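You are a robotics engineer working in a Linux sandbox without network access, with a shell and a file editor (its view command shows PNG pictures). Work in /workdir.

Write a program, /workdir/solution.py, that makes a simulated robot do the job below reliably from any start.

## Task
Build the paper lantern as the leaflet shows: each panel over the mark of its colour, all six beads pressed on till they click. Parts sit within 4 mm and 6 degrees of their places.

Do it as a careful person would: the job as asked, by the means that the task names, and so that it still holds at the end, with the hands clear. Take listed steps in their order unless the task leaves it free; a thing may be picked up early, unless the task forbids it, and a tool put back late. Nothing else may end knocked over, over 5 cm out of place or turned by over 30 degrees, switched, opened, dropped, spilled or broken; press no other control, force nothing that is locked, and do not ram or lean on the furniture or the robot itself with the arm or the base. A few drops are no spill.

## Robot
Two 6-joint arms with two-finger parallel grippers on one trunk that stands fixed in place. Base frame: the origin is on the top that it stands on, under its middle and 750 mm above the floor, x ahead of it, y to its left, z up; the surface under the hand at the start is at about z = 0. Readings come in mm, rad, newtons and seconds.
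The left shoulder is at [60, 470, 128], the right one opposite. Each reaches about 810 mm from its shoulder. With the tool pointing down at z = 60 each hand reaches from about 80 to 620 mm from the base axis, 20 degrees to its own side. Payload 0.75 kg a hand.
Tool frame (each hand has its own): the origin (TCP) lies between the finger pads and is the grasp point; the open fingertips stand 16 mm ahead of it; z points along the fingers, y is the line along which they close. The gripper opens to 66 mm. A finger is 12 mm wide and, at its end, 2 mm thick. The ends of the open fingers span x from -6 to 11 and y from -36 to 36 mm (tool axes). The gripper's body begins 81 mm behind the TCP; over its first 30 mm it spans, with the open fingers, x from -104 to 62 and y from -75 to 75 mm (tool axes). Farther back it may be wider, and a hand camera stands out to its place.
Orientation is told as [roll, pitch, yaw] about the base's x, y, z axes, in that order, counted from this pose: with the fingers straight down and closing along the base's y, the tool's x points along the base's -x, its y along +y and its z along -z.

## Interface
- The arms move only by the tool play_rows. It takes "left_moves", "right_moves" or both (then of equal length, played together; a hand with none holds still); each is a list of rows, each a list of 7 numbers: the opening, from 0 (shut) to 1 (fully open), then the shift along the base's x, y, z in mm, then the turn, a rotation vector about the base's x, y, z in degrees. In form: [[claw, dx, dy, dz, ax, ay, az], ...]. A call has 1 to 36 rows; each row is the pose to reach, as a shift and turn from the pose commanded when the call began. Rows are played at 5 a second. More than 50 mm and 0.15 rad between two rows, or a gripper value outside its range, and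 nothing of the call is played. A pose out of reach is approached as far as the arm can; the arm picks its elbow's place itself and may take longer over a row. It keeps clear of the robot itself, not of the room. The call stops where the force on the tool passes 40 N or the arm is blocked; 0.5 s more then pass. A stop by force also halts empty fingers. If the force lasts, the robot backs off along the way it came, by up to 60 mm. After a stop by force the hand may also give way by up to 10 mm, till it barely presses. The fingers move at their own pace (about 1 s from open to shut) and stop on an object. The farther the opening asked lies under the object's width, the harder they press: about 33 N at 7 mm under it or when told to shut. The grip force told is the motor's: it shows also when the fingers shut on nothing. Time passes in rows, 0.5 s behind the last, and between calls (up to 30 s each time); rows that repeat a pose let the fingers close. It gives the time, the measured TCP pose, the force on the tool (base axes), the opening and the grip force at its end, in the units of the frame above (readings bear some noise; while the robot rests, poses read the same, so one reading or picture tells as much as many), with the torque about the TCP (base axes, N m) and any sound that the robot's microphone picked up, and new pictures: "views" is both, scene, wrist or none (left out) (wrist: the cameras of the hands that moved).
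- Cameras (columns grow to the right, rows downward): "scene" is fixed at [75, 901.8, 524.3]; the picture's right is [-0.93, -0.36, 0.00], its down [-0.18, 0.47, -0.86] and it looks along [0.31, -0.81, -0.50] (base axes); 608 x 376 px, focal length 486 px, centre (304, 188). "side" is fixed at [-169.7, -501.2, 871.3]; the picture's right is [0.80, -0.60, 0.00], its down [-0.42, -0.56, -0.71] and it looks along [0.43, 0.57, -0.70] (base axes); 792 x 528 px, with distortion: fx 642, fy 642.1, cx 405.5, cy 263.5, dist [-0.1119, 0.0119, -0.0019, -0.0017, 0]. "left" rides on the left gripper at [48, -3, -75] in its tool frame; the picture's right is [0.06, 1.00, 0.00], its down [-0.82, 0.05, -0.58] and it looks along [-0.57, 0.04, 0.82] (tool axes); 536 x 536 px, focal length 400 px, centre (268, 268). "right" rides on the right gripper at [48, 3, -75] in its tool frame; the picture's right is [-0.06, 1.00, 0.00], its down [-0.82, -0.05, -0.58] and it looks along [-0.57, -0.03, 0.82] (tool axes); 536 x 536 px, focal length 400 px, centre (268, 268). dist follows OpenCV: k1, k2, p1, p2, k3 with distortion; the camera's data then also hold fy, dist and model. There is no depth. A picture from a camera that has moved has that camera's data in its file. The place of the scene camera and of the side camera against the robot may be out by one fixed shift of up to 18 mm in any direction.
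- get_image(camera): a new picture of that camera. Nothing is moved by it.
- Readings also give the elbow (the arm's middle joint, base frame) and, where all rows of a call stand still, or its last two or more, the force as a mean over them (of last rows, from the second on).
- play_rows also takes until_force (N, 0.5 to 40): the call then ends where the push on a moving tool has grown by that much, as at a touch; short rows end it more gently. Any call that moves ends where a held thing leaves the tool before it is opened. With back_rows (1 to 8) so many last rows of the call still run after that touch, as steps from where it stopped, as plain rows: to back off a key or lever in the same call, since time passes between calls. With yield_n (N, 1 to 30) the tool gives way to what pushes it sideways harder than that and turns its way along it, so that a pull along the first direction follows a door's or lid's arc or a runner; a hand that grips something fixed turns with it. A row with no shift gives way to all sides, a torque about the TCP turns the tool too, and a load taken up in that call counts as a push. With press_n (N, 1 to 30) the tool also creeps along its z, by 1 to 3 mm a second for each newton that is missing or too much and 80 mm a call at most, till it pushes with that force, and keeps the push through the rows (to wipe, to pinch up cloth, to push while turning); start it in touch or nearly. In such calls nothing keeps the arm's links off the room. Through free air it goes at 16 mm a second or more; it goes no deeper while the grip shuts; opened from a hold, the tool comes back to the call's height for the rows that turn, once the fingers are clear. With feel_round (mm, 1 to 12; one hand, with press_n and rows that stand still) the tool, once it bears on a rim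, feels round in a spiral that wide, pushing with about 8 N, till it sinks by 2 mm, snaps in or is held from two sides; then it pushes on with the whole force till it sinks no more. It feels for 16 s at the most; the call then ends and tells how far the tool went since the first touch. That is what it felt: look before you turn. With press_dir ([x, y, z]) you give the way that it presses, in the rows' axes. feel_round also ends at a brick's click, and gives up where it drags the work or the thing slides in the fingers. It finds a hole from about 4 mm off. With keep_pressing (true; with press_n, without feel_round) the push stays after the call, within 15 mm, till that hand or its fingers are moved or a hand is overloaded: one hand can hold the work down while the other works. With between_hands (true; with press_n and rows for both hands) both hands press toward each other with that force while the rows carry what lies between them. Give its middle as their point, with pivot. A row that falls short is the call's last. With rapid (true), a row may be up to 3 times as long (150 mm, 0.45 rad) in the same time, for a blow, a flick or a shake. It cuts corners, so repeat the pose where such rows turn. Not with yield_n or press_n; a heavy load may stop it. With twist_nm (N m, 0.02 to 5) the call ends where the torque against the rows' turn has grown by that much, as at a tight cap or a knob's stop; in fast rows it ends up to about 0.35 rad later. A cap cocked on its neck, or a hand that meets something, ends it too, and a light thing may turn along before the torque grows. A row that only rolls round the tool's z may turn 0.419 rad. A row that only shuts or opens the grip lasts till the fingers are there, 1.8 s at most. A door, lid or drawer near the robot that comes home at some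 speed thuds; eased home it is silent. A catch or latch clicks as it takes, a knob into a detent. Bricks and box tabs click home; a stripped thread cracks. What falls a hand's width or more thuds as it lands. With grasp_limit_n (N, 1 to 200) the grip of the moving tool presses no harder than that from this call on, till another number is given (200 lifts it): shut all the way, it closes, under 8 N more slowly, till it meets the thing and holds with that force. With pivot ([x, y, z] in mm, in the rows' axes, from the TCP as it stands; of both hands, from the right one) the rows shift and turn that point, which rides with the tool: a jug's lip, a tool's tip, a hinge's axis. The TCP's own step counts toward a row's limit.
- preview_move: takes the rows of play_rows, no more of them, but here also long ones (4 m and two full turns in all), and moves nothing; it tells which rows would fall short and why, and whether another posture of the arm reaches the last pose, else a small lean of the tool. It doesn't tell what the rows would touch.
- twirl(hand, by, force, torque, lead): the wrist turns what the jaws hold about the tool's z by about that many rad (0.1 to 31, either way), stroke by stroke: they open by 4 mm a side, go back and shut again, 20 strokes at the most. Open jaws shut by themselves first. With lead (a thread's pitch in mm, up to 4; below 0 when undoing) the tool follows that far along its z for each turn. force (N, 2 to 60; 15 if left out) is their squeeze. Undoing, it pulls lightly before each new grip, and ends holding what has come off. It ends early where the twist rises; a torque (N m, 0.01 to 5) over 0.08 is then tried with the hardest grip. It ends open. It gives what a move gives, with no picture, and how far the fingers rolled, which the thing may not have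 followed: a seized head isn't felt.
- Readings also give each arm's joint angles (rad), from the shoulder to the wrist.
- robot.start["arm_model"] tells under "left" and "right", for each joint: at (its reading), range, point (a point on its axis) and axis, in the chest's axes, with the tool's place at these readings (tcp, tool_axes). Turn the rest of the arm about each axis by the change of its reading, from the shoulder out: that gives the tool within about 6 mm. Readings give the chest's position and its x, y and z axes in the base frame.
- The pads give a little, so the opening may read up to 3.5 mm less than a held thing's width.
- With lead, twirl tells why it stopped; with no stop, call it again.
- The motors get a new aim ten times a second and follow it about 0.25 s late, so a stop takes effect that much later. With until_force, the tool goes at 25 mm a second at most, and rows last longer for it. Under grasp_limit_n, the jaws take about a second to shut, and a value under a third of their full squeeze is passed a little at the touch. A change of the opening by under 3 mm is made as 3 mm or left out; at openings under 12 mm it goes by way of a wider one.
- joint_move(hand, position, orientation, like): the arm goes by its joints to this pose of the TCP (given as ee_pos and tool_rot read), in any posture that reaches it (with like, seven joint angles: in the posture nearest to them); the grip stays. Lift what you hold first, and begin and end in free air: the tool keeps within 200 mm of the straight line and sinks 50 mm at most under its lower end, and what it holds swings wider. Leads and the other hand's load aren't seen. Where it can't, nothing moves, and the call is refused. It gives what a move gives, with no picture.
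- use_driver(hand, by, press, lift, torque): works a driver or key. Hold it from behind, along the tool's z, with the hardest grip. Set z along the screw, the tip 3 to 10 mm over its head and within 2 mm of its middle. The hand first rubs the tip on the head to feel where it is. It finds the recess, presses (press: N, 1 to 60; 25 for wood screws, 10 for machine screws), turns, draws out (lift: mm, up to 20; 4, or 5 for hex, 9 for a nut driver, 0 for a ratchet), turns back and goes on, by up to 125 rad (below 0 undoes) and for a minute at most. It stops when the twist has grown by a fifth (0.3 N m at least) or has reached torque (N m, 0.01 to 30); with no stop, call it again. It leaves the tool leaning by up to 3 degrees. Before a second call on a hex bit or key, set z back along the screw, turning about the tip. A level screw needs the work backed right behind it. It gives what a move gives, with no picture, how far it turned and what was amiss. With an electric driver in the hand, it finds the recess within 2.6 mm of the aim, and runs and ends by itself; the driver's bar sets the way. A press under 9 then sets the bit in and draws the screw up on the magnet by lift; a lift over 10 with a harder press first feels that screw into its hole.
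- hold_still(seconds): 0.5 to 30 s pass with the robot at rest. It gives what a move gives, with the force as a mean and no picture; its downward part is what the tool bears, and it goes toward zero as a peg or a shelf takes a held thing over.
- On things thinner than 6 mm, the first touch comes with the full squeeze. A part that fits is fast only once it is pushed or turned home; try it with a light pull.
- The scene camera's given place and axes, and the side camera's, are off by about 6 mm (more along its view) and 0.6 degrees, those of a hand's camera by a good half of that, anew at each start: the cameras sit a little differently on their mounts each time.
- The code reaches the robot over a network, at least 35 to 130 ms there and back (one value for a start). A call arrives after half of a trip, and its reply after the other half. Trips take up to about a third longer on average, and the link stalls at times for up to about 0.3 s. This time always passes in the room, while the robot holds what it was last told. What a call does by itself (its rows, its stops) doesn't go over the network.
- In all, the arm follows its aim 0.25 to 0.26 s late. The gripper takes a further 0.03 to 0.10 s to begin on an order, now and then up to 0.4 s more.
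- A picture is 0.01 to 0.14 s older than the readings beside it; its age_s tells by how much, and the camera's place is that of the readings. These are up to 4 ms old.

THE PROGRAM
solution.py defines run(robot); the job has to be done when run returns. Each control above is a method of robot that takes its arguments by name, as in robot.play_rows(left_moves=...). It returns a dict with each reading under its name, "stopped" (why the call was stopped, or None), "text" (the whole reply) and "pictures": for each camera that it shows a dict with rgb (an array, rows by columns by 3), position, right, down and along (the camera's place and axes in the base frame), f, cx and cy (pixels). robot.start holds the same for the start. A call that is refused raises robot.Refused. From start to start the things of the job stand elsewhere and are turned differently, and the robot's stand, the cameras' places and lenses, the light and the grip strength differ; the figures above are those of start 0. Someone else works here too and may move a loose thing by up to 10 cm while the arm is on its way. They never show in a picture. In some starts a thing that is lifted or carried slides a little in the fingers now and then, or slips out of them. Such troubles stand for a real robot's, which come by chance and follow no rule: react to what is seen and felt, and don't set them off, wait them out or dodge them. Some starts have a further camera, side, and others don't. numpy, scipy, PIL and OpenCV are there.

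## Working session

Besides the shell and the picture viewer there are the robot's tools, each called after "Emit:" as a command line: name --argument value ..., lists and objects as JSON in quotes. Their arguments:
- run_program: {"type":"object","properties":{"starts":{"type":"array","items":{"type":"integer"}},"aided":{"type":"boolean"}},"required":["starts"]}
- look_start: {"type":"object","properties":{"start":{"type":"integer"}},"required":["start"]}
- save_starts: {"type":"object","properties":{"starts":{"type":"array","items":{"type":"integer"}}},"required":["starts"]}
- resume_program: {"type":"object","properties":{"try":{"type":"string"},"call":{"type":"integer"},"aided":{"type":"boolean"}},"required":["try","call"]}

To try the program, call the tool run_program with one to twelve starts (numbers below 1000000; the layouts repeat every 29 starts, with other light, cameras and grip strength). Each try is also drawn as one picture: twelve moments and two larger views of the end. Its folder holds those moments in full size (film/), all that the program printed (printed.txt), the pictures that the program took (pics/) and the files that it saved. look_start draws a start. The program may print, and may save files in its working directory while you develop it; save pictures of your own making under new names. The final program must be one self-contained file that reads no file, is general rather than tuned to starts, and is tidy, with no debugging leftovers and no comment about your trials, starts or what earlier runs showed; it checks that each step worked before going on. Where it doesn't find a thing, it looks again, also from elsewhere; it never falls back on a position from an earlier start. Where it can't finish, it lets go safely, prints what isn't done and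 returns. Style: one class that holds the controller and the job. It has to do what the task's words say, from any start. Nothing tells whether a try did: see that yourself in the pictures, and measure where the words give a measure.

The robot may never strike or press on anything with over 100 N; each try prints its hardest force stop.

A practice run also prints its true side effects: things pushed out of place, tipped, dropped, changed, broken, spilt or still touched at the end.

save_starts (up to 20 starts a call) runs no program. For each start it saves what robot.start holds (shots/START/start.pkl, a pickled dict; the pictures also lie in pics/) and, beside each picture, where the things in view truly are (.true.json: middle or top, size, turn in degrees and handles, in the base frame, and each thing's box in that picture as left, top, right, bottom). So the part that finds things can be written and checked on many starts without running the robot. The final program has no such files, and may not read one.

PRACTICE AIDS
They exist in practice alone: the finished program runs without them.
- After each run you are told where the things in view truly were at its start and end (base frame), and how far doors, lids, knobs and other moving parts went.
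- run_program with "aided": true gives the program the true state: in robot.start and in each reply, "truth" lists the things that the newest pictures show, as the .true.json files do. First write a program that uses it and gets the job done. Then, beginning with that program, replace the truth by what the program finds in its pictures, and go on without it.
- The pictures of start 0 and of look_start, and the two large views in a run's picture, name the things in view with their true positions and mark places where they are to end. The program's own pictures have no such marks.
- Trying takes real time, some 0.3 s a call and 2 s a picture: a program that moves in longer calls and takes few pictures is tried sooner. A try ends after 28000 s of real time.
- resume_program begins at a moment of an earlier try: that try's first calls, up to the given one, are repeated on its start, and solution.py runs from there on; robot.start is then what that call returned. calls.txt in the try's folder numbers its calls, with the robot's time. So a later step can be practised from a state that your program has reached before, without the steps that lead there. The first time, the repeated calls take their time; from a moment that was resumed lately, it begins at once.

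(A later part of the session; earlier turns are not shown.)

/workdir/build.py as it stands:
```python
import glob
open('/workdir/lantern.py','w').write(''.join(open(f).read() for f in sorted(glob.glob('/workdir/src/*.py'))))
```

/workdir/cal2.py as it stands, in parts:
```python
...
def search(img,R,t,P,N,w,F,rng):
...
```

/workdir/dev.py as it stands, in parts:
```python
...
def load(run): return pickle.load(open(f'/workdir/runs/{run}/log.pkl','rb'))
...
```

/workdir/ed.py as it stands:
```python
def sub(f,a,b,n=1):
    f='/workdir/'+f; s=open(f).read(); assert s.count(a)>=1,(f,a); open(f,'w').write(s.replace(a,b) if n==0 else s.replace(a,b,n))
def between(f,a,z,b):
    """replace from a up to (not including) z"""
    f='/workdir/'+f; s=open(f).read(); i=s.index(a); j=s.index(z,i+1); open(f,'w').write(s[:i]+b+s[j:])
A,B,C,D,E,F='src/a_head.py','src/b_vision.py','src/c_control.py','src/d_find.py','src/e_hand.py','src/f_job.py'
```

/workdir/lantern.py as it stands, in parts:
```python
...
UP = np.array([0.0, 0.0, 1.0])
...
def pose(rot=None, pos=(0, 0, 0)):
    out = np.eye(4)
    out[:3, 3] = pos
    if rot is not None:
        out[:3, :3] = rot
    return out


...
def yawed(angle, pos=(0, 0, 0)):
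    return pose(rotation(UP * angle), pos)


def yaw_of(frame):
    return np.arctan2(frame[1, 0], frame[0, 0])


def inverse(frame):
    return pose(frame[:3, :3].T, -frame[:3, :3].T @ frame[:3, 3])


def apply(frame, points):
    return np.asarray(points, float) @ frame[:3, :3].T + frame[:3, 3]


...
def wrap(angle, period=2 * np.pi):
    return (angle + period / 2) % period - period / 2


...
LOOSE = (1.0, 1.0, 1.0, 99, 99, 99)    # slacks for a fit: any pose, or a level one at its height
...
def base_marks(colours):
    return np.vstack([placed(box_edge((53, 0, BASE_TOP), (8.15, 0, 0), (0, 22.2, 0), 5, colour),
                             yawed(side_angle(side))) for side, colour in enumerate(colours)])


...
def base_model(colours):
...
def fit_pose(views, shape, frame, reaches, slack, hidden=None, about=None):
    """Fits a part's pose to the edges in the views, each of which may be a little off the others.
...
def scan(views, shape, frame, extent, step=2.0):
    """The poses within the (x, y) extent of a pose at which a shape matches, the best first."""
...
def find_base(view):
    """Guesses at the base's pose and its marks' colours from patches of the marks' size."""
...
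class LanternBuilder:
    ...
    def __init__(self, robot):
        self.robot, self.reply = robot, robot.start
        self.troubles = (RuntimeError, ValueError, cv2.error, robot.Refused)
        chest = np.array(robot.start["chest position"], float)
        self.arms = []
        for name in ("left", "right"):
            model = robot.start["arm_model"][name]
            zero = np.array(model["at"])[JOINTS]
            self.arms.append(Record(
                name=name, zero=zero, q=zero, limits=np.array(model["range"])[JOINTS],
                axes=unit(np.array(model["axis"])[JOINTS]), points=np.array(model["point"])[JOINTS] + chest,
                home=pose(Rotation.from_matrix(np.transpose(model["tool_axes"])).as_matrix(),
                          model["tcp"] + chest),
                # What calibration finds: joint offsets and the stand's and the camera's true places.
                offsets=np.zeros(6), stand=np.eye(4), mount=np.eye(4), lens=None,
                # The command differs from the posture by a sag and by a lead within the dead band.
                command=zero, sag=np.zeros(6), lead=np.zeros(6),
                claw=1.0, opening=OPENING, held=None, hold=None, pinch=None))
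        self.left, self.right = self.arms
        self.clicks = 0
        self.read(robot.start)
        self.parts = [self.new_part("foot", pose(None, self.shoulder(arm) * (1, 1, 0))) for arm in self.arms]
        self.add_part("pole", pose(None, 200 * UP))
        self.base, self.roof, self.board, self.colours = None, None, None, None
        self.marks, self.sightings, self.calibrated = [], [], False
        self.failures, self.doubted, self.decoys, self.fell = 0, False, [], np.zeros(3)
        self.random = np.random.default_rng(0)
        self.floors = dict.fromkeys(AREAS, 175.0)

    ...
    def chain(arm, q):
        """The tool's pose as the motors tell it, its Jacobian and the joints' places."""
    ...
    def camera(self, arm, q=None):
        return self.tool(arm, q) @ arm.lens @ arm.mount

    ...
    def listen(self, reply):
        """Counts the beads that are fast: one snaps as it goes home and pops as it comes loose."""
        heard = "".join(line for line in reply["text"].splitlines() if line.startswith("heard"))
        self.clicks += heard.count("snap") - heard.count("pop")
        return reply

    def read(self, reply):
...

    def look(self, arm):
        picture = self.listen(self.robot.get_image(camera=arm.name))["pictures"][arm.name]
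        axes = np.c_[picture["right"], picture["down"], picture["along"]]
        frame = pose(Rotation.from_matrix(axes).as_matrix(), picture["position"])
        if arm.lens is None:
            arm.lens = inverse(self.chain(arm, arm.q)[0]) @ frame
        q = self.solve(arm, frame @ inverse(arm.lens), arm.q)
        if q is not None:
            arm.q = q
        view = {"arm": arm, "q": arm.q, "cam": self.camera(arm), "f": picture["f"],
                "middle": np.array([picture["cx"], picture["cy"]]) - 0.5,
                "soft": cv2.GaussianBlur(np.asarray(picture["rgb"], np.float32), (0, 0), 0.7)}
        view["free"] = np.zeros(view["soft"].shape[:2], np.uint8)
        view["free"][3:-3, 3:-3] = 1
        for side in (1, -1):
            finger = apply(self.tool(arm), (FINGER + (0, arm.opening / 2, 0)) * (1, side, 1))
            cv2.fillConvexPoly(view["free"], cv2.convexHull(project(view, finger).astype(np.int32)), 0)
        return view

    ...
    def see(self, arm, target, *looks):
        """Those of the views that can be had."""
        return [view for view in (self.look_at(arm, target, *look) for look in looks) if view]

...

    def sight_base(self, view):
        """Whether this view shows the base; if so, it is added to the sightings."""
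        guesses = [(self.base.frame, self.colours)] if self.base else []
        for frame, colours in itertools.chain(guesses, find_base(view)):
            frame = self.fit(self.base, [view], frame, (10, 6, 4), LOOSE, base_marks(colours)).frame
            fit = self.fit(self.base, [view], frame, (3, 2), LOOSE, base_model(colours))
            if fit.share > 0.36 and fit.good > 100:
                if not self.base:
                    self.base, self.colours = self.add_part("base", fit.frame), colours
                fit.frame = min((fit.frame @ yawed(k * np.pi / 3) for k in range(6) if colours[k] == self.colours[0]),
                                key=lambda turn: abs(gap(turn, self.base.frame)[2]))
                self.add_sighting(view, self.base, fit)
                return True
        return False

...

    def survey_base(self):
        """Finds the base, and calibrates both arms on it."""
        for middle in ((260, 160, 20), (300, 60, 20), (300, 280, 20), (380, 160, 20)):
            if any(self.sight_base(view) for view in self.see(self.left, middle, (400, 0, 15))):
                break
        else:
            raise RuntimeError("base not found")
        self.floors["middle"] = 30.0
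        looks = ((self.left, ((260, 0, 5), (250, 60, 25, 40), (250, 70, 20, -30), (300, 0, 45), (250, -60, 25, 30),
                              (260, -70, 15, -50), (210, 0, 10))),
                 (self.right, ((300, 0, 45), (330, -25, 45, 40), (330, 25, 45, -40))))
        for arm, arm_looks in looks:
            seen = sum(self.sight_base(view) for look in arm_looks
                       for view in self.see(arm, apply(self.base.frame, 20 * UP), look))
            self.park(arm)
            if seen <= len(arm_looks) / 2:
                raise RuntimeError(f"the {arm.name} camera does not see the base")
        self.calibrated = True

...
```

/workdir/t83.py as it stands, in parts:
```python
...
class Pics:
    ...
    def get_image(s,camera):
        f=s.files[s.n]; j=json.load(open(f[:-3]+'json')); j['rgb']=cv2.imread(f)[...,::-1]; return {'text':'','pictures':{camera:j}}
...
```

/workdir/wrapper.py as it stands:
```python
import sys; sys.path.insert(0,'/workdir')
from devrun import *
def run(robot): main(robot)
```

View /workdir/v/a.png

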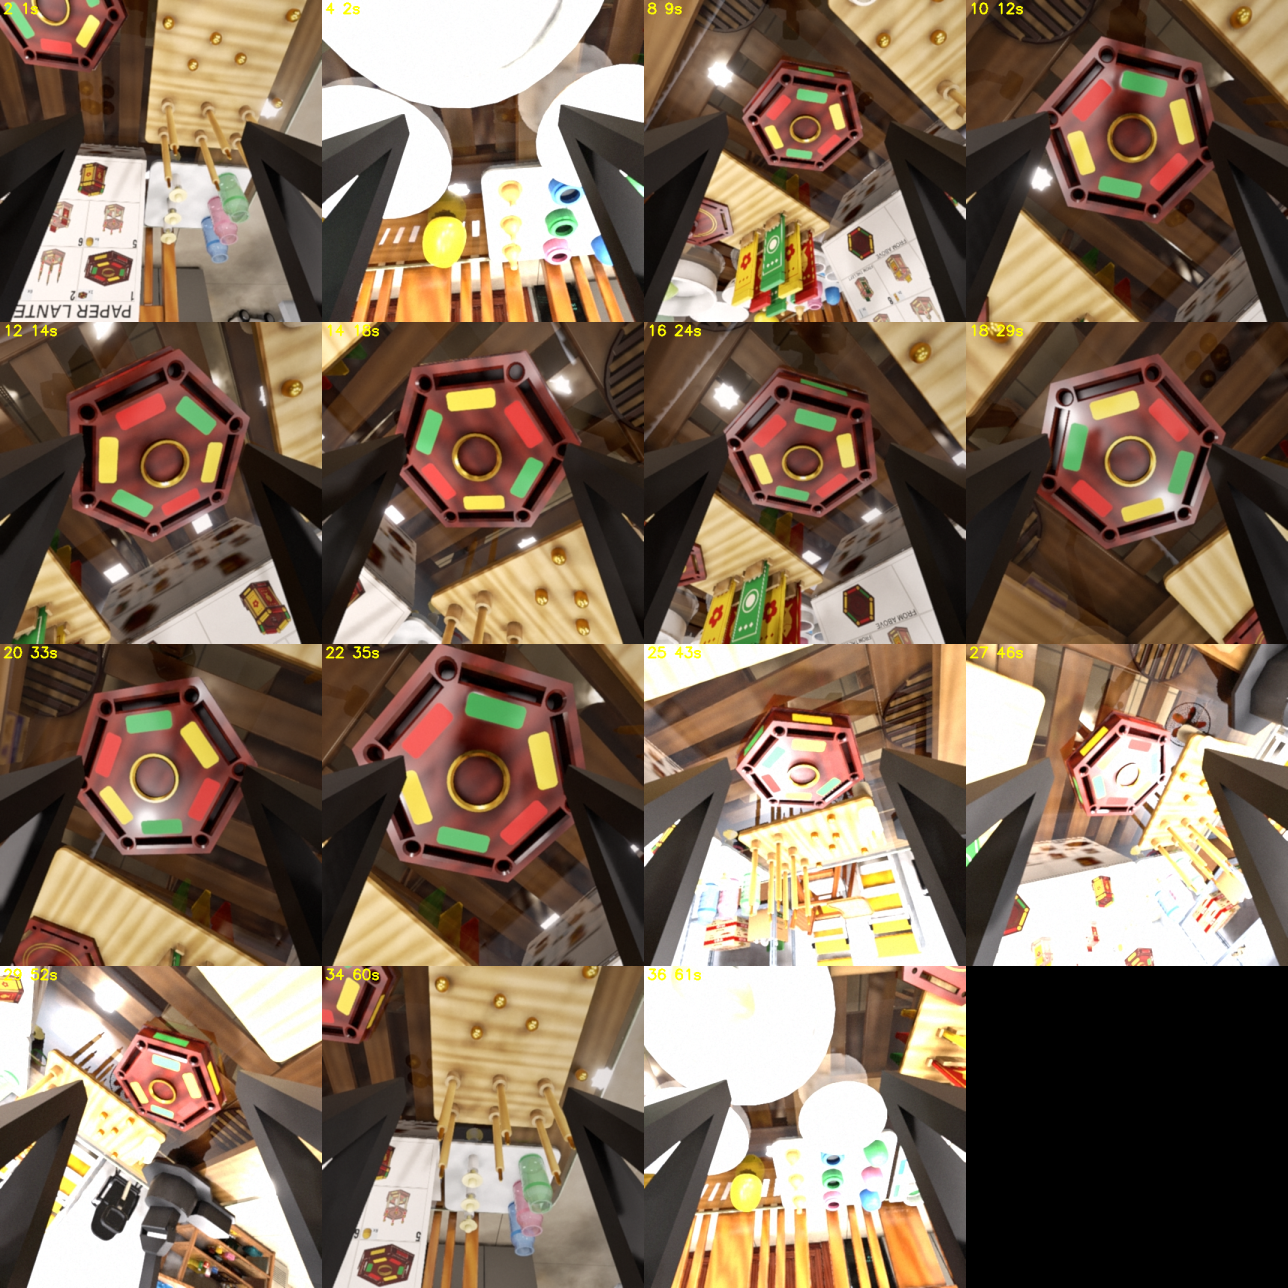

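```bash
cd /workdir && cat > t91.py <<'EOF'
import glob,cv2,numpy as np,re,os,json
seen={}
for d in sorted(glob.glob('runs/*_start*'))+sorted(glob.glob('shots/*')):
    n=int(re.search(r'(\d+)$',d)[1])
    if all(os.path.exists(f'{d}/pics/000_{c}.png') for c in('left','right')):
        if d.startswith('runs') and float(open(d+'/calls.txt').readline().split()[1] if os.path.getsize(d+'/calls.txt') else 0)>5: continue
        seen.setdefault(n,d)
rows=[]
for n,d in sorted(seen.items()):
    r=[n]
    for c in('left','right'):
        im=cv2.imread(f'{d}/pics/000_{c}.png'); f=np.vstack([im[400:520,2:30].reshape(-1,3),im[400:520,-30:-2].reshape(-1,3)])
        r+=[(im.max(2)>=250).mean(),im.mean(),np.median(f)]
    rows.append(r)
rows=np.array(rows); np.set_printoptions(suppress=True,precision=2,linewidth=150)
print(len(rows))
for k,name in((1,'left'),(4,'right')):
    print(name,'clipped, most'); print(rows[np.argsort(-rows[:,k])[:8]][:,[0,k,k+1,k+2]])
    print(name,'darkest'); print(rows[np.argsort(rows[:,k+1])[:4]][:,[0,k,k+1,k+2]], 'median',np.median(rows[:,k:k+3],0))
EOF
python3 t91.py; cat runs/088_start421/pics/032_right.json; echo; sed -n '/^def find_edges/,/^def colour_masks/p' solution.py
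```

```text
100
left clipped, most
[[411.     0.26 139.27  42.  ]
 [290.     0.21 126.8   28.  ]
 [401.     0.21 140.65  87.  ]
 [406.     0.18 130.7   63.  ]
 [422.     0.18 138.95  81.  ]
 [407.     0.17 127.68  22.  ]
 [417.     0.17 140.33  56.  ]
 [ 14.     0.16 136.58  33.  ]]
left darkest
[[ 23.     0.    89.79  13.  ]
 [ 24.     0.    99.33  44.  ]
 [412.     0.    99.95  26.  ]
 [ 30.     0.   100.14  16.  ]] median [  0.02 124.01  37.  ]
right clipped, most
[[421.     0.52 166.97  46.  ]
 [263.     0.29 144.55  35.  ]
 [423.     0.25 147.22  46.  ]
 [324.     0.23 142.61  30.  ]
 [243.     0.22 133.5   28.  ]
 [281.     0.21 142.4   36.  ]
 [336.     0.21 131.77  24.  ]
 [ 27.     0.21 135.38  26.  ]]
right darkest
[[ 58.     0.    96.94  17.  ]
 [337.     0.    97.79  16.  ]
 [ 14.     0.    99.94  14.  ]
 [ 16.     0.   101.55  15.  ]] median [  0.01 121.39  23.  ]
{"position": [186.9, -63.1, 282.4], "right": [-0.9269, 0.3752, 0.0149], "down": [0.2435, 0.5702, 0.7846], "along": [0.2859, 0.7308, -0.6198], "f": 400.1, "cx": 268.0, "cy": 268.0, "age_s": 0.022}
def find_edges(view, model, reach):
    """Looks across each visible model point for its edge, up to reach pixels away.

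    Gives the points that were looked for, the edges' normals in the picture, how far along these
    the edges lie, and which were found."""
    facing = (unit(view["cam"][:3, 3] - model[:, :3]) * model[:, 6:9]).sum(1) > 0.22
    model = model[facing & in_sight(view, project(view, model[:, :3]))]
    if not len(model):
        return np.zeros((0, 3)), np.zeros((0, 2)), np.zeros(0), np.zeros(0, bool)
    points, tint = model[:, :3], model[:, 9:]
    pixels = project(view, points)
    along = unit(project(view, points + 0.1 * np.cross(model[:, 6:9], model[:, 3:6])) - pixels)
    normal = along[:, ::-1] * (1, -1)
    normal *= np.sign(((project(view, points + 0.1 * model[:, 3:6]) - pixels) * normal).sum(1))[:, None]
    steps = np.arange(-reach - 1.5, reach + 1.6, 0.5)
    across = pixels[:, None] + steps[:, None] * normal[:, None]
    profile = sum(sample(view["soft"], across + k * along[:, None]) for k in (-1, 0, 1)) / 3
    change = profile[:, :-2] - profile[:, 2:]
    slope = np.where(tint.any(1)[:, None], (change * tint[:, None]).sum(2),
                     0.6 * np.linalg.norm(change, axis=2))
    steps = steps[1:-1]
    best = (slope * np.exp(-0.5 * (steps / reach) ** 2))[:, 1:-1].argmax(1) + 1
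    before, peak, after = (slope[np.arange(len(best)), best + k] for k in (-1, 0, 1))
    offset = steps[best] + 0.5 * np.clip(0.5 * (before - after)
                                         / np.minimum(before - 2 * peak + after, -1e-6), -1, 1)
    return points, normal, offset, (peak > 4) & (peak >= before) & (peak >= after)


def fit_pose(views, shape, frame, reaches, slack, hidden=None, about=None):
    """Fits a part's pose to the edges in the views, each of which may be a little off the others.

    slack says how far each of turn and shift may be from the pose given (about another frame, if given);
    hidden(view, points) marks covered points. Gives the pose, how many points were looked for, how many
    and what share of them fit, and the information."""
    first, drifts = frame, np.zeros((len(views), 2))
    play = [0.5 * view["f"] / np.linalg.norm(view["cam"][:3, 3] - frame[:3, 3]) for view in views]
    prior = np.diag(1 / np.square(np.r_[slack, np.repeat(play, 2) * (1 if len(views) > 1 else 1e-3)]))
    if about is not None:
        change = np.kron(np.eye(2), about[:3, :3].T) @ lever(about[:3, 3], frame[:3, 3])
        prior[:6, :6] = change.T @ prior[:6, :6] @ change
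    for reach in reaches:
        rows, offsets, looked = [], [], 0
        for k, view in enumerate(views):
            model = seen_from(view, shape, frame)
            if hidden:
                model = model[~hidden(view, model[:, :3])]
            points, normal, offset, found = find_edges({**view, "middle": view["middle"] + drifts[k]},
                                                       model, reach)
            looked += len(points)
            points, normal = points[found], normal[found]
            local = apply(inverse(view["cam"]), points)
            pull = np.c_[normal, -(normal * local[:, :2]).sum(1) / local[:, 2]] * view["f"] / local[:, 2:]
            pull = pull @ view["cam"][:3, :3].T
            rows.append(np.c_[np.cross(points - frame[:3, 3], pull), pull,
                              np.kron(np.eye(len(views))[k], normal)])
            offsets.append(offset[found])
        rows, offsets, step = np.vstack(rows), np.concatenate(offsets), np.zeros(len(prior))
        for scale in (reach, reach / 2, reach / 4, reach / 5, reach / 5):
            weight = 1 / (1 + ((offsets - rows @ step) / scale) ** 2) / max(1.0, reach / 2) ** 2
            information = rows.T @ (rows * weight[:, None])
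            step = np.linalg.solve(information + prior, rows.T @ (weight * offsets)
                                   - prior @ np.r_[gap(first, frame), drifts.ravel()])
        frame, drifts = nudged(frame, step[:6]), drifts + step[6:].reshape(-1, 2)
    good = np.exp(-np.square((offsets - rows @ step) / max(0.9, 0.7 * np.mean(play)))).sum()
    return Record(frame=frame, looked=looked, good=good, share=good / max(looked, 1), information=information[:6, :6])


def edge_maps(view):
    """For eight directions, how surely an edge runs across that direction near each pixel."""
    if "edges" not in view:
        dx, dy = (cv2.Sobel(view["soft"], -1, *order, scale=1 / 8) for order in ((1, 0), (0, 1)))
        maps = []
        for x, y, _ in map(level, np.arange(8) * np.pi / 8):
            rise = np.linalg.norm(x * dx + y * dy, axis=2) - 2 * np.linalg.norm(y * dx - x * dy, axis=2)
            maps.append(cv2.dilate(np.clip(rise / 10, 0, 1).astype(np.float32), np.ones((3, 3))))
        view["edges"] = np.where(view["free"] > 0, np.array(maps), np.nan)
    return view["edges"]


def seen_from(view, shape, frame):
    """The model in its place; shape is a model, or gives one for an eye in the part's frame."""
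    return placed(shape(apply(inverse(frame), view["cam"][:3, 3])) if callable(shape) else shape, frame)


def match(views, shape, frame, shifts):
    """How well the views show a model's edges at each of these small shifts from a pose."""
    total, seen, count = np.zeros((3, len(shifts)))
    for view in views:
        model = seen_from(view, shape, frame)
        points = model[:, :3]
        along = project(view, points + 0.1 * np.cross(model[:, 6:9], model[:, 3:6])) - project(view, points)
        bins = np.round(np.arctan2(along[:, 0], -along[:, 1]) * 8 / np.pi).astype(int) % 8
        maps = edge_maps(view)
        pixels = np.clip(project(view, points + shifts[:, None]) + 0.5, 0, maps.shape[1] - 1).astype(int)
        found = maps[bins, pixels[..., 1], pixels[..., 0]]
        total, seen, count = total + np.nansum(found, 1), seen + np.isfinite(found).sum(1), count + len(points)
    return total / np.maximum(seen, 0.6 * count).clip(1)


def scan(views, shape, frame, extent, step=2.0):
    """The poses within the (x, y) extent of a pose at which a shape matches, the best first."""
    tile = np.arange(-20, 20, step)
    tile = np.array([(x, y, 0) for x in tile for y in tile])
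    found = []
    for x, y in itertools.product(*(np.arange(-reach + 20, reach + 20, 40) for reach in extent)):
        middle = shifted(frame, (x, y, 0))
        scores = match(views, shape, middle, tile)
        for _ in range(2):
            best = scores.argmax()
            found.append((scores[best], shifted(middle, tile[best])))
            scores[np.linalg.norm(tile - tile[best], axis=1) < 14] = 0
    return sorted(found, key=lambda item: -item[0])


def colour_masks(view):
```

```bash
cd /workdir && cat > t92.py <<'EOF'
import glob,json,time,sys
from lantern import *
np.set_printoptions(suppress=True,precision=1,linewidth=150)
def view_of(f):
    j=json.load(open(f[:-3]+'json')); rgb=cv2.imread(f)[...,::-1]
    cam=pose(Rotation.from_matrix(np.c_[j['right'],j['down'],j['along']]).as_matrix(),j['position'])
    v={'cam':cam,'f':j['f'],'middle':np.array([j['cx'],j['cy']])-.5,'soft':cv2.GaussianBlur(rgb.astype(np.float32),(0,0),.7)}
    v['free']=np.zeros((536,536),np.uint8); v['free'][3:-3,3:-3]=1
    return v
if __name__=='__main__':
  d='runs/088_start421/pics/'
  v=view_of(d+'012_left.png'); F,C=find_base(v)[0]; print(F[:3,3],np.degrees(yaw_of(F)),C)
  B=yawed(yaw_of(F)+wrap(np.radians(-92)-yaw_of(F),np.pi/3),(273,176,0))
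  for f in sorted(glob.glob(d+'*_right.png'))[:14]:
    v=view_of(f)
    if v['cam'][1,3]<-200: continue
    out=[]
    t=time.process_time(); sc=scan([v],base_model(C),B,(60,60)); t=time.process_time()-t
    for name,g in [('known',B)]+[('marks',g) for g,c in find_base(v)]+[('scan%.2f'%s,g) for s,g in sc[:3]]:
        fr=fit_pose([v],base_marks(C),g,(10,6,4),LOOSE).frame
        fit=fit_pose([v],base_model(C),fr,(3,2),LOOSE)
        fit2=fit_pose([v],base_model(C),g,(10,6,4,3,2),LOOSE)
        out.append(f'{name} {g[:2,3]} marks-first {fit.share:.2f}/{fit.good:.0f} {fit.frame[:3,3]} whole {fit2.share:.2f}/{fit2.good:.0f} {fit2.frame[:3,3]}')
    print(f[-14:],'%.1fs'%t); print('   '+'\n   '.join(out))
EOF
python3 t92.py; sed -n '/^def base_marks/,/^def frame_model/p;/^def find_roof/,/^def bars/p' lantern.py
```

```text
[262.5 172.6   0. ] -152.62762451171878 ('yellow', 'green', 'red', 'yellow', 'green', 'red')
/032_right.png 0.5s
   known [273. 176.] marks-first 0.16/77 [267.5 153.1  15.9] whole 0.17/90 [271.7 162.5   6.5]
   scan0.73 [279. 166.] marks-first 0.25/128 [283.3 173.5 -12.7] whole 0.33/170 [282.8 173.3 -12.1]
   scan0.61 [279. 154.] marks-first 0.14/73 [282.3 170.8  -9.9] whole 0.15/72 [279.4 161.   -5.7]
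   scan0.56 [281. 180.] marks-first 0.14/67 [270.7 158.1  12.3] whole 0.14/69 [280.9 186.4  -8.4]
/034_right.png 0.4s
   known [273. 176.] marks-first 0.22/111 [279.4 173.5  -6.3] whole 0.23/116 [281.  174.3  -8.9]
   scan0.73 [277. 166.] marks-first 0.21/104 [280.1 174.2  -7.7] whole 0.29/142 [280.9 172.5  -8.8]
   scan0.56 [275. 152.] marks-first 0.13/63 [267.9 149.5  16.7] whole 0.17/82 [279.9 162.8  -8.1]
   scan0.55 [277. 186.] marks-first 0.10/48 [262.2 170.6  23.8] whole 0.12/62 [271.2 180.9   5.4]
/037_right.png 0.4s
   known [273. 176.] marks-first 0.08/43 [271.5 162.4  15.9] whole 0.14/74 [276.1 158.8  11.9]
   scan0.72 [281. 156.] marks-first 0.18/92 [284.4 155.2  -0.9] whole 0.29/151 [282.5 169.7 -16.2]
   scan0.70 [281. 154.] marks-first 0.18/92 [285.4 147.8   6.9] whole 0.29/150 [282.6 169.7 -16. ]
   scan0.59 [293. 150.] marks-first 0.13/67 [289.2 114.2  35. ] whole 0.16/85 [292.8 137.3  12.7]
/073_right.png 0.5s
   known [273. 176.] marks-first 0.16/81 [269.4 156.8  11.1] whole 0.20/100 [271.6 164.6   6. ]
   scan0.70 [279. 164.] marks-first 0.18/95 [280.2 167.5  -7. ] whole 0.28/146 [282.3 173.5 -13.1]
   scan0.62 [279. 154.] marks-first 0.12/63 [279.3 161.7  -1.5] whole 0.13/66 [279.6 161.6  -6.2]
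   scan0.55 [281. 180.] marks-first 0.12/61 [269.8 153.9  15.6] whole 0.14/73 [279.  182.5  -6.2]
/075_right.png 0.5s
   known [273. 176.] marks-first 0.29/145 [281.  174.5  -8.8] whole 0.32/160 [281.3 173.2  -9.4]
   scan0.78 [277. 168.] marks-first 0.31/151 [281.2 174.8  -9. ] whole 0.35/172 [281.4 173.2  -9.5]
   scan0.56 [277. 184.] marks-first 0.11/56 [236.5 132.7  57.5] whole 0.12/61 [274.1 180.7   1.1]
   scan0.56 [275. 154.] marks-first 0.16/86 [269.3 157.7   8.5] whole 0.19/101 [273.7 158.5   1.5]
/078_right.png 0.5s
   known [273. 176.] marks-first 0.08/41 [275.9 154.1  25.1] whole 0.15/80 [275.9 158.8  12. ]
   scan0.71 [281. 156.] marks-first 0.18/91 [285.4 147.6   7. ] whole 0.33/174 [282.7 170.2 -16.7]
   scan0.70 [283. 154.] marks-first 0.16/86 [285.3 147.6   7.2] whole 0.31/163 [282.7 169.9 -16.4]
   scan0.60 [293. 148.] marks-first 0.13/68 [290.9 131.7  18.4] whole 0.15/77 [293.1 135.6  14.4]
/111_right.png 0.5s
   known [273. 176.] marks-first 0.15/76 [269.4 156.9  11.5] whole 0.08/42 [271.7 165.8   4.2]
   scan0.70 [279. 166.] marks-first 0.16/85 [280.2 167.1  -6.1] whole 0.31/159 [282.3 173.3 -13. ]
   scan0.62 [279. 154.] marks-first 0.11/60 [279.5 162.9  -2.3] whole 0.15/75 [279.1 163.9  -6.8]
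   scan0.54 [279. 180.] marks-first 0.12/60 [280.7 181.1   2.1] whole 0.15/75 [280.1 185.7  -8.2]
/113_right.png 0.4s
   known [273. 176.] marks-first 0.27/131 [280.3 173.6  -7.2] whole 0.30/146 [280.8 172.9  -8.1]
   scan0.74 [277. 168.] marks-first 0.27/135 [281.1 174.8  -8.7] whole 0.32/158 [281.  172.8  -8.4]
   scan0.55 [275. 152.] marks-first 0.15/77 [267.4 154.4  13.1] whole 0.16/80 [279.  164.2  -7. ]
   scan0.55 [277. 186.] marks-first 0.13/64 [270.6 187.8   6.6] whole 0.11/58 [273.1 181.8   3. ]
/116_right.png 0.4s
   known [273. 176.] marks-first 0.09/48 [273.7 152.3  24.6] whole 0.17/87 [276.7 156.4  15.4]
   scan0.72 [285. 156.] marks-first 0.16/82 [283.7 145.8   6. ] whole 0.28/148 [282.4 170.2 -16.4]
   scan0.70 [283. 154.] marks-first 0.16/84 [284.  146.2   6. ] whole 0.28/143 [282.3 171.  -17.1]
   scan0.59 [293. 150.] marks-first 0.13/65 [286.6 157.1  -6.8] whole 0.13/67 [291.6 138.6  10.4]
def base_marks(colours):
    return np.vstack([placed(box_edge((53, 0, BASE_TOP), (8.15, 0, 0), (0, 22.2, 0), 5, colour),
                             yawed(side_angle(side))) for side, colour in enumerate(colours)])


@functools.lru_cache
def base_model(colours):
    parts = [base_marks(colours), circle_edge((0, 0, 39.6), 24.2, 36, "yellow")]
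    for side, colour in enumerate(colours):
        wall = [box_edge((85.2, 0, 19.8), (0, 25.3, 0), (0, 0, 7.45), 3, colour),
                box_edge((72.3, 0, BASE_TOP), (5.55, 0, 0), (0, 31.25, 0), 4, "dark", 7),
                hexagon_edge(BASE_TOP)]
        parts.append(placed(np.vstack(wall), yawed(side_angle(side))))
        parts.append(circle_edge(POST_CIRCLE * level(side * np.pi / 3) + BASE_TOP * UP, 7.9, 16, "dark"))
    return np.vstack(parts)


def frame_model(colours, posts, eye):
def find_roof(view, middle, extent):
    """Yields guesses at the roof's pose, also on top of something: its circles give the place, its slots the turn."""
    for rise in (0, 20):
        for _, frame in scan([view], roof_circles()[::2], pose(None, middle + rise * UP), extent, 2.5)[:3]:
            turns = [frame @ yawed(angle) for angle in np.radians(np.arange(0, 60, 2))]
            yield max(turns, key=lambda turn: match([view], MODELS["roof"], turn, np.zeros((1, 3)))[0])


def find_panels(views, middle, extent):
    """Guesses at the poses and colours of upright panels, from the tops of their tabs."""
    top = box_edge(152 * UP, (6, 0, 0), (0, 28, 0), 2, "any", 6)
    found = [item for turn in np.radians(np.arange(0, 180, 5))
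             for item in scan(views, top, yawed(turn, middle), extent)]
    masks, guesses = [colour_masks(view) for view in views], []
    for _, frame in sorted((item for item in found if item[0] > 0.76), key=lambda item: -item[0]):
        places = apply(frame, [(0, y, 152) for y in range(-24, 25, 6)])
        shares = {colour: np.mean([sample(mask[colour].astype(np.float32), project(view, places)[None])
                                   for view, mask in zip(views, masks)]) for colour in masks[0]}
        colour = max(shares, key=shares.get)
        if shares[colour] > 0.3 and all(apart(frame, guess[0]) > 8 for guess in guesses):
            guesses.append((frame, colour))
    return guesses


def bars(view):
```

```bash
cd /workdir && cat > t93.py <<'EOF'
from t92 import *
d='runs/088_start421/pics/'
v=view_of(d+'012_left.png'); F,C=find_base(v)[0]
B=yawed(yaw_of(F)+wrap(np.radians(-92)-yaw_of(F),np.pi/3),(273,176,0))
for f in sorted(glob.glob(d+'*_right.png'))[:10]:
    v=view_of(f)
    if v['cam'][1,3]<-200: continue
    rgb=cv2.imread(f)[...,::-1].astype(np.float32); out=[]
    for g in (1,1.5,2,3):
        v=view_of(f); v['soft']=cv2.GaussianBlur(255*(rgb/255)**g,(0,0),.7)
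        s,G=scan([v],base_model(C),B,(60,60))[0]
        fit=fit_pose([v],base_model(C),G,(10,6,4,3,2),LOOSE)
        fit2=fit_pose([v],base_model(C),fit.frame,(3,3,2,2),LOOSE)
        out.append(f'g{g} marks {len(find_base(v))} {fit.share:.2f} {fit2.share:.2f} {fit2.frame[:3,3]}')
    print(f[-14:],'clip %.2f'%(rgb.max(2)>=250).mean(),' | '.join(out))
# normal starts for comparison
for n in (412,413,423,411,416):
    fs=sorted(glob.glob(f'runs/08[78]_start{n}/pics/*_right.png')); out=[]
    for f in fs[2:5]:
        v=view_of(f); g=find_base(v)
        if g:
            fit=fit_pose([v],base_model(g[0][1]),fit_pose([v],base_marks(g[0][1]),g[0][0],(10,6,4),LOOSE).frame,(3,2),LOOSE); out.append('%.2f'%fit.share)
        else: out.append('none')
    print(n,out,['%.2f'%(cv2.imread(f).max(2)>=250).mean() for f in fs[:5]])
im=[cv2.imread(d+'032_right.png'),cv2.imread(d+'037_right.png')]
cv2.imwrite('v/a.png',np.vstack([np.hstack([cv2.resize((255*(i[60:320,110:420]/255.)**g).astype(np.uint8),None,fx=2,fy=2,interpolation=cv2.INTER_CUBIC) for g in (1,2)]) for i in im]))
EOF
python3 t93.py
```

```text
/032_right.png clip 0.37 g1 marks 0 0.33 0.32 [282.6 173.1 -11.8] | g1.5 marks 3 0.37 0.38 [283.  173.9 -12.7] | g2 marks 3 0.38 0.40 [283.1 174.1 -12.8] | g3 marks 3 0.45 0.43 [283.2 173.7 -12.1]
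/034_right.png clip 0.40 g1 marks 0 0.29 0.28 [281.1 172.7  -8.9] | g1.5 marks 0 0.35 0.33 [282.  173.9 -10.5] | g2 marks 0 0.40 0.39 [282.4 174.3 -10.9] | g3 marks 0 0.43 0.42 [283.2 175.1 -11.9]
/037_right.png clip 0.37 g1 marks 0 0.29 0.27 [282.6 169.6 -16. ] | g1.5 marks 0 0.39 0.39 [282.6 170.3 -16.7] | g2 marks 3 0.43 0.45 [282.6 170.1 -16.6] | g3 marks 3 0.49 0.50 [282.8 169.9 -16.6]
/073_right.png clip 0.40 g1 marks 0 0.28 0.30 [282.2 173.5 -13.1] | g1.5 marks 3 0.33 0.35 [282.3 173.7 -13.2] | g2 marks 3 0.37 0.37 [282.3 173.6 -13.1] | g3 marks 3 0.38 0.37 [282.5 173.5 -12.8]
/075_right.png clip 0.38 g1 marks 0 0.35 0.35 [281.5 173.4  -9.6] | g1.5 marks 3 0.41 0.41 [282.5 174.4 -10.9] | g2 marks 2 0.46 0.45 [282.7 174.8 -11.3] | g3 marks 3 0.46 0.46 [283.1 175.3 -11.8]
/078_right.png clip 0.37 g1 marks 0 0.33 0.32 [282.6 170.4 -16.7] | g1.5 marks 3 0.41 0.42 [282.8 170.3 -16.8] | g2 marks 3 0.44 0.44 [282.8 170.2 -16.7] | g3 marks 3 0.47 0.48 [283.  169.9 -16.7]
412 ['0.71', '0.84', '0.77'] ['0.00', '0.00', '0.00', '0.00', '0.01']
413 ['0.64', '0.75', '0.73'] ['0.02', '0.16', '0.00', '0.00', '0.01']
423 ['0.72', '0.70', '0.68'] ['0.25', '0.17', '0.05', '0.12', '0.01']
411 ['0.70', '0.64', '0.67'] ['0.00', '0.00', '0.00', '0.00', '0.00']
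416 ['0.65', '0.71', '0.75'] ['0.07', '0.04', '0.05', '0.03', '0.00']
```

View /workdir/v/a.png

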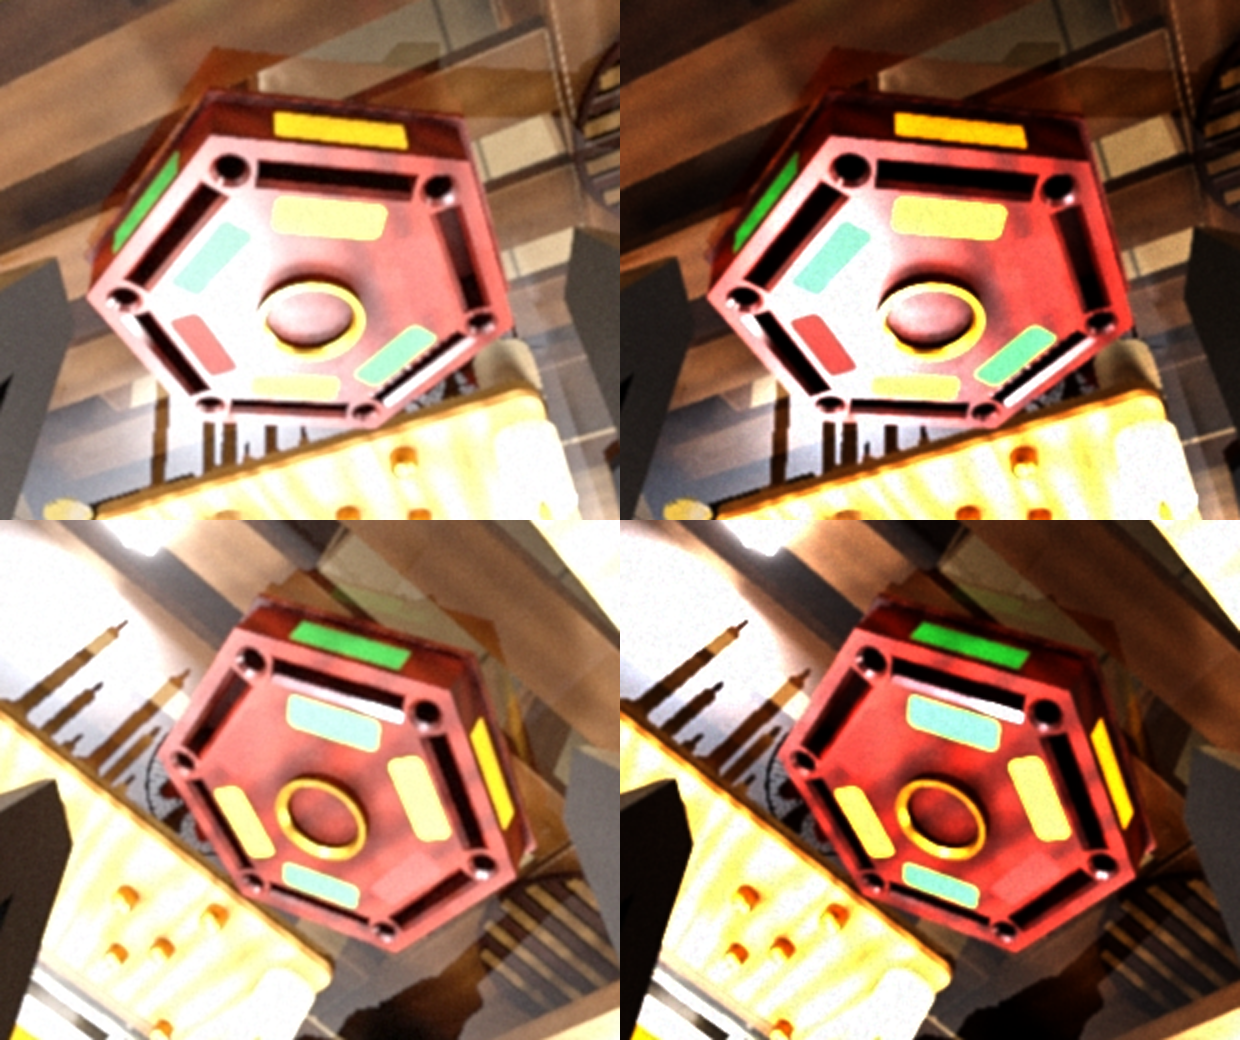

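```bash
cd /workdir && cp -r src src_v17 && grep -l "def sight_base" src/*.py; grep -l "def look(self" src/*.py; grep -l "def survey_base" src/*.py; python3 - <<'EOF'
from ed import *
import glob
def where(t): return [f[9:] for f in glob.glob('/workdir/src/*.py') if t in open(f).read()][0]
f=where('mount=np.eye(4), lens=None,')
sub(f,"mount=np.eye(4), lens=None,","mount=np.eye(4), lens=None, gamma=1.0,")
f=where('def look(self')
sub(f,'''    def look(self, arm):
        picture = self.listen(self.robot.get_image(camera=arm.name))["pictures"][arm.name]
        axes =''','''    def look(self, arm):
        """A view from the hand's camera. Its first picture tells where it rides and whether it overexposes."""
        picture = self.listen(self.robot.get_image(camera=arm.name))["pictures"][arm.name]
        rgb = np.asarray(picture["rgb"], np.float32) / 255
        axes =''')
sub(f,'''            arm.lens = inverse(self.chain(arm, arm.q)[0]) @ frame
''','''            arm.lens = inverse(self.chain(arm, arm.q)[0]) @ frame
            arm.gamma = float(np.interp(np.mean(rgb.max(2) > 0.98), (0.3, 0.55), (1.0, 2.5)))
''')
sub(f,'''cv2.GaussianBlur(np.asarray(picture["rgb"], np.float32), (0, 0), 0.7)''','''cv2.GaussianBlur(255 * rgb ** arm.gamma, (0, 0), 0.7)''')
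f=where('def sight_base')
sub(f,'''    def sight_base(self, view):
        """Whether this view shows the base; if so, it is added to the sightings."""
        guesses = [(self.base.frame, self.colours)] if self.base else []
        for frame, colours in itertools.chain(guesses, find_base(view)):
            frame = self.fit(self.base, [view], frame, (10, 6, 4), LOOSE, base_marks(colours)).frame
''','''    def base_guesses(self, view):
        """Yields guesses at the base's pose and colours, each with the model that refines it: where it was,
        where its marks show, and where its edges show near its last place."""
        known = [(self.base.frame, self.colours)] if self.base else []
        for frame, colours in known + find_base(view):
            yield frame, colours, base_marks(colours)
        for frame, colours in known:
            yield scan([view], base_model(colours), frame, (60, 60))[0][1], colours, base_model(colours)

    def sight_base(self, view):
        """Whether this view shows the base; if so, it is added to the sightings."""
        for frame, colours, model in self.base_guesses(view):
            frame = self.fit(self.base, [view], frame, (10, 6, 4), LOOSE, model).frame
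''')
f=where('def survey_base')
sub(f,'''        """Finds the base, and calibrates both arms on it."""
        for middle in ((260, 160, 20), (300, 60, 20), (300, 280, 20), (380, 160, 20)):
            if any(self.sight_base(view) for view in self.see(self.left, middle, (400, 0, 15))):
''','''        """Finds the base, and calibrates both arms on it; from other sides after failures."""
        aside, steeper = 25 * np.sin(2.4 * self.failures), 10 * (self.failures % 2)
        for middle in ((260, 160, 20), (300, 60, 20), (300, 280, 20), (380, 160, 20)):
            if any(self.sight_base(view) for view in self.see(self.left, middle, (400, 2 * aside, 15 - steeper))):
''')
sub(f,'''            seen = sum(self.sight_base(view) for look in arm_looks
                       for view in self.see(arm, apply(self.base.frame, 20 * UP), look))
''','''            seen = sum(self.sight_base(view) for away, turn, slant, *roll in arm_looks
                       for view in self.see(arm, apply(self.base.frame, 20 * UP),
                                            (away, turn + aside, slant - steeper, *roll)))
''')
EOF
python3 build.py; python3 unused.py lantern.py | head -4; awk 'length>120' lantern.py; diff final_v4.py lantern.py; cp wrapper.py solution.py
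```

```text
src/c_control.py
src/c_control.py
src/d_find.py
unused def run
unused def __init__
attrs never read []
record fields never read []
761c761
<                 offsets=np.zeros(6), stand=np.eye(4), mount=np.eye(4), lens=None,
---
>                 offsets=np.zeros(6), stand=np.eye(4), mount=np.eye(4), lens=None, gamma=1.0,
1114a1115
>         """A view from the hand's camera. Its first picture tells where it rides and whether it overexposes."""
1115a1117
>         rgb = np.asarray(picture["rgb"], np.float32) / 255
1119a1122
>             arm.gamma = float(np.interp(np.mean(rgb.max(2) > 0.98), (0.3, 0.55), (1.0, 2.5)))
1125c1128
<                 "soft": cv2.GaussianBlur(np.asarray(picture["rgb"], np.float32), (0, 0), 0.7)}
---
>                 "soft": cv2.GaussianBlur(255 * rgb ** arm.gamma, (0, 0), 0.7)}
1263a1267,1275
>     def base_guesses(self, view):
>         """Yields guesses at the base's pose and colours, each with the model that refines it: where it was,
>         where its marks show, and where its edges show near its last place."""
>         known = [(self.base.frame, self.colours)] if self.base else []
>         for frame, colours in known + find_base(view):
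>             yield frame, colours, base_marks(colours)
>         for frame, colours in known:
>             yield scan([view], base_model(colours), frame, (60, 60))[0][1], colours, base_model(colours)
> 
1266,1268c1278,1279
<         guesses = [(self.base.frame, self.colours)] if self.base else []
<         for frame, colours in itertools.chain(guesses, find_base(view)):
<             frame = self.fit(self.base, [view], frame, (10, 6, 4), LOOSE, base_marks(colours)).frame
---
>         for frame, colours, model in self.base_guesses(view):
>             frame = self.fit(self.base, [view], frame, (10, 6, 4), LOOSE, model).frame
1320c1331,1332
<         """Finds the base, and calibrates both arms on it."""
---
>         """Finds the base, and calibrates both arms on it; from other sides after failures."""
>         aside, steeper = 25 * np.sin(2.4 * self.failures), 10 * (self.failures % 2)
1322c1334
<             if any(self.sight_base(view) for view in self.see(self.left, middle, (400, 0, 15))):
---
>             if any(self.sight_base(view) for view in self.see(self.left, middle, (400, 2 * aside, 15 - steeper))):
1331,1332c1343,1345
<             seen = sum(self.sight_base(view) for look in arm_looks
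<                        for view in self.see(arm, apply(self.base.frame, 20 * UP), look))
---
>             seen = sum(self.sight_base(view) for away, turn, slant, *roll in arm_looks
>                        for view in self.see(arm, apply(self.base.frame, 20 * UP),
>                                             (away, turn + aside, slant - steeper, *roll)))
```

Emit:
run_program --starts '[421]' --aided false

```text
start 421: the program ran to its end; ended at 1440 s after 731 calls; force stops 0; side effects: none; picture: runs/089_start421/film.png
truly, at the start (base frame, mm): lantern base middle [273.0, 176.0, 20.0], turned -92.0 degrees; bamboo post middle [470.0, 505.0, 90.0], turned -90.0 degrees; bamboo post middle [470.0, 430.0, 90.0], turned -90.0 degrees; bamboo post middle [470.0, 355.0, 90.0], turned -90.0 degrees; bamboo post middle [410.0, 505.0, 90.0], turned -90.0 degrees; bamboo post middle [410.0, 430.0, 90.0], turned -90.0 degrees; bamboo post middle [410.0, 355.0, 90.0], turned -90.0 degrees; battery candle middle [206.0, 359.0, 42.0], turned -107.0 degrees; lantern roof middle [231.0, -175.0, 30.0], turned 66.0 degrees; red lantern panel middle [473.0, -77.0, 84.0], turned -98.0 degrees; yellow lantern panel middle [427.0, -71.0, 84.0], turned -98.0 degrees; green lantern panel middle [382.0, -64.0, 84.0], turned -98.0 degrees; red lantern panel middle [415.0, -160.0, 84.0], turned -98.0 degrees; yellow lantern panel middle [369.0, -154.0, 84.0], turned -98.0 degrees; green lantern panel middle [460.0, -166.0, 84.0], turned -98.0 degrees; gold bead middle [389.0, 563.0, 10.0], turned -31.0 degrees
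truly, at the end (base frame, mm): lantern base middle [273.0, 176.0, 20.0], turned -92.0 degrees; bamboo post middle [204.0, 220.0, 90.0], turned -162.0 degrees; bamboo post middle [201.0, 138.0, 90.0], turned -155.0 degrees; bamboo post middle [270.0, 94.0, 90.0], turned -162.0 degrees; bamboo post middle [276.0, 258.0, 90.0], turned -143.0 degrees; bamboo post middle [346.0, 215.0, 90.0], turned -122.0 degrees; bamboo post middle [343.0, 133.0, 90.0], turned -122.0 degrees; battery candle middle [274.0, 176.0, 66.0], turned -104.0 degrees; lantern roof middle [273.0, 176.0, 174.0], turned 88.0 degrees; red lantern panel middle [202.0, 178.0, 100.0], turned -93.0 degrees; yellow lantern panel middle [312.0, 236.0, 100.0], turned -31.0 degrees; green lantern panel middle [307.0, 114.0, 100.0], turned 28.0 degrees; red lantern panel middle [344.0, 173.0, 100.0], turned -93.0 degrees; yellow lantern panel middle [236.0, 116.0, 100.0], turned -32.0 degrees; green lantern panel middle [241.0, 239.0, 100.0], turned 28.0 degrees; gold bead middle [204.0, 220.0, 170.0], turned -134.0 degrees
Trouble 704 the panel does not enter the roof
The lantern is built.
```

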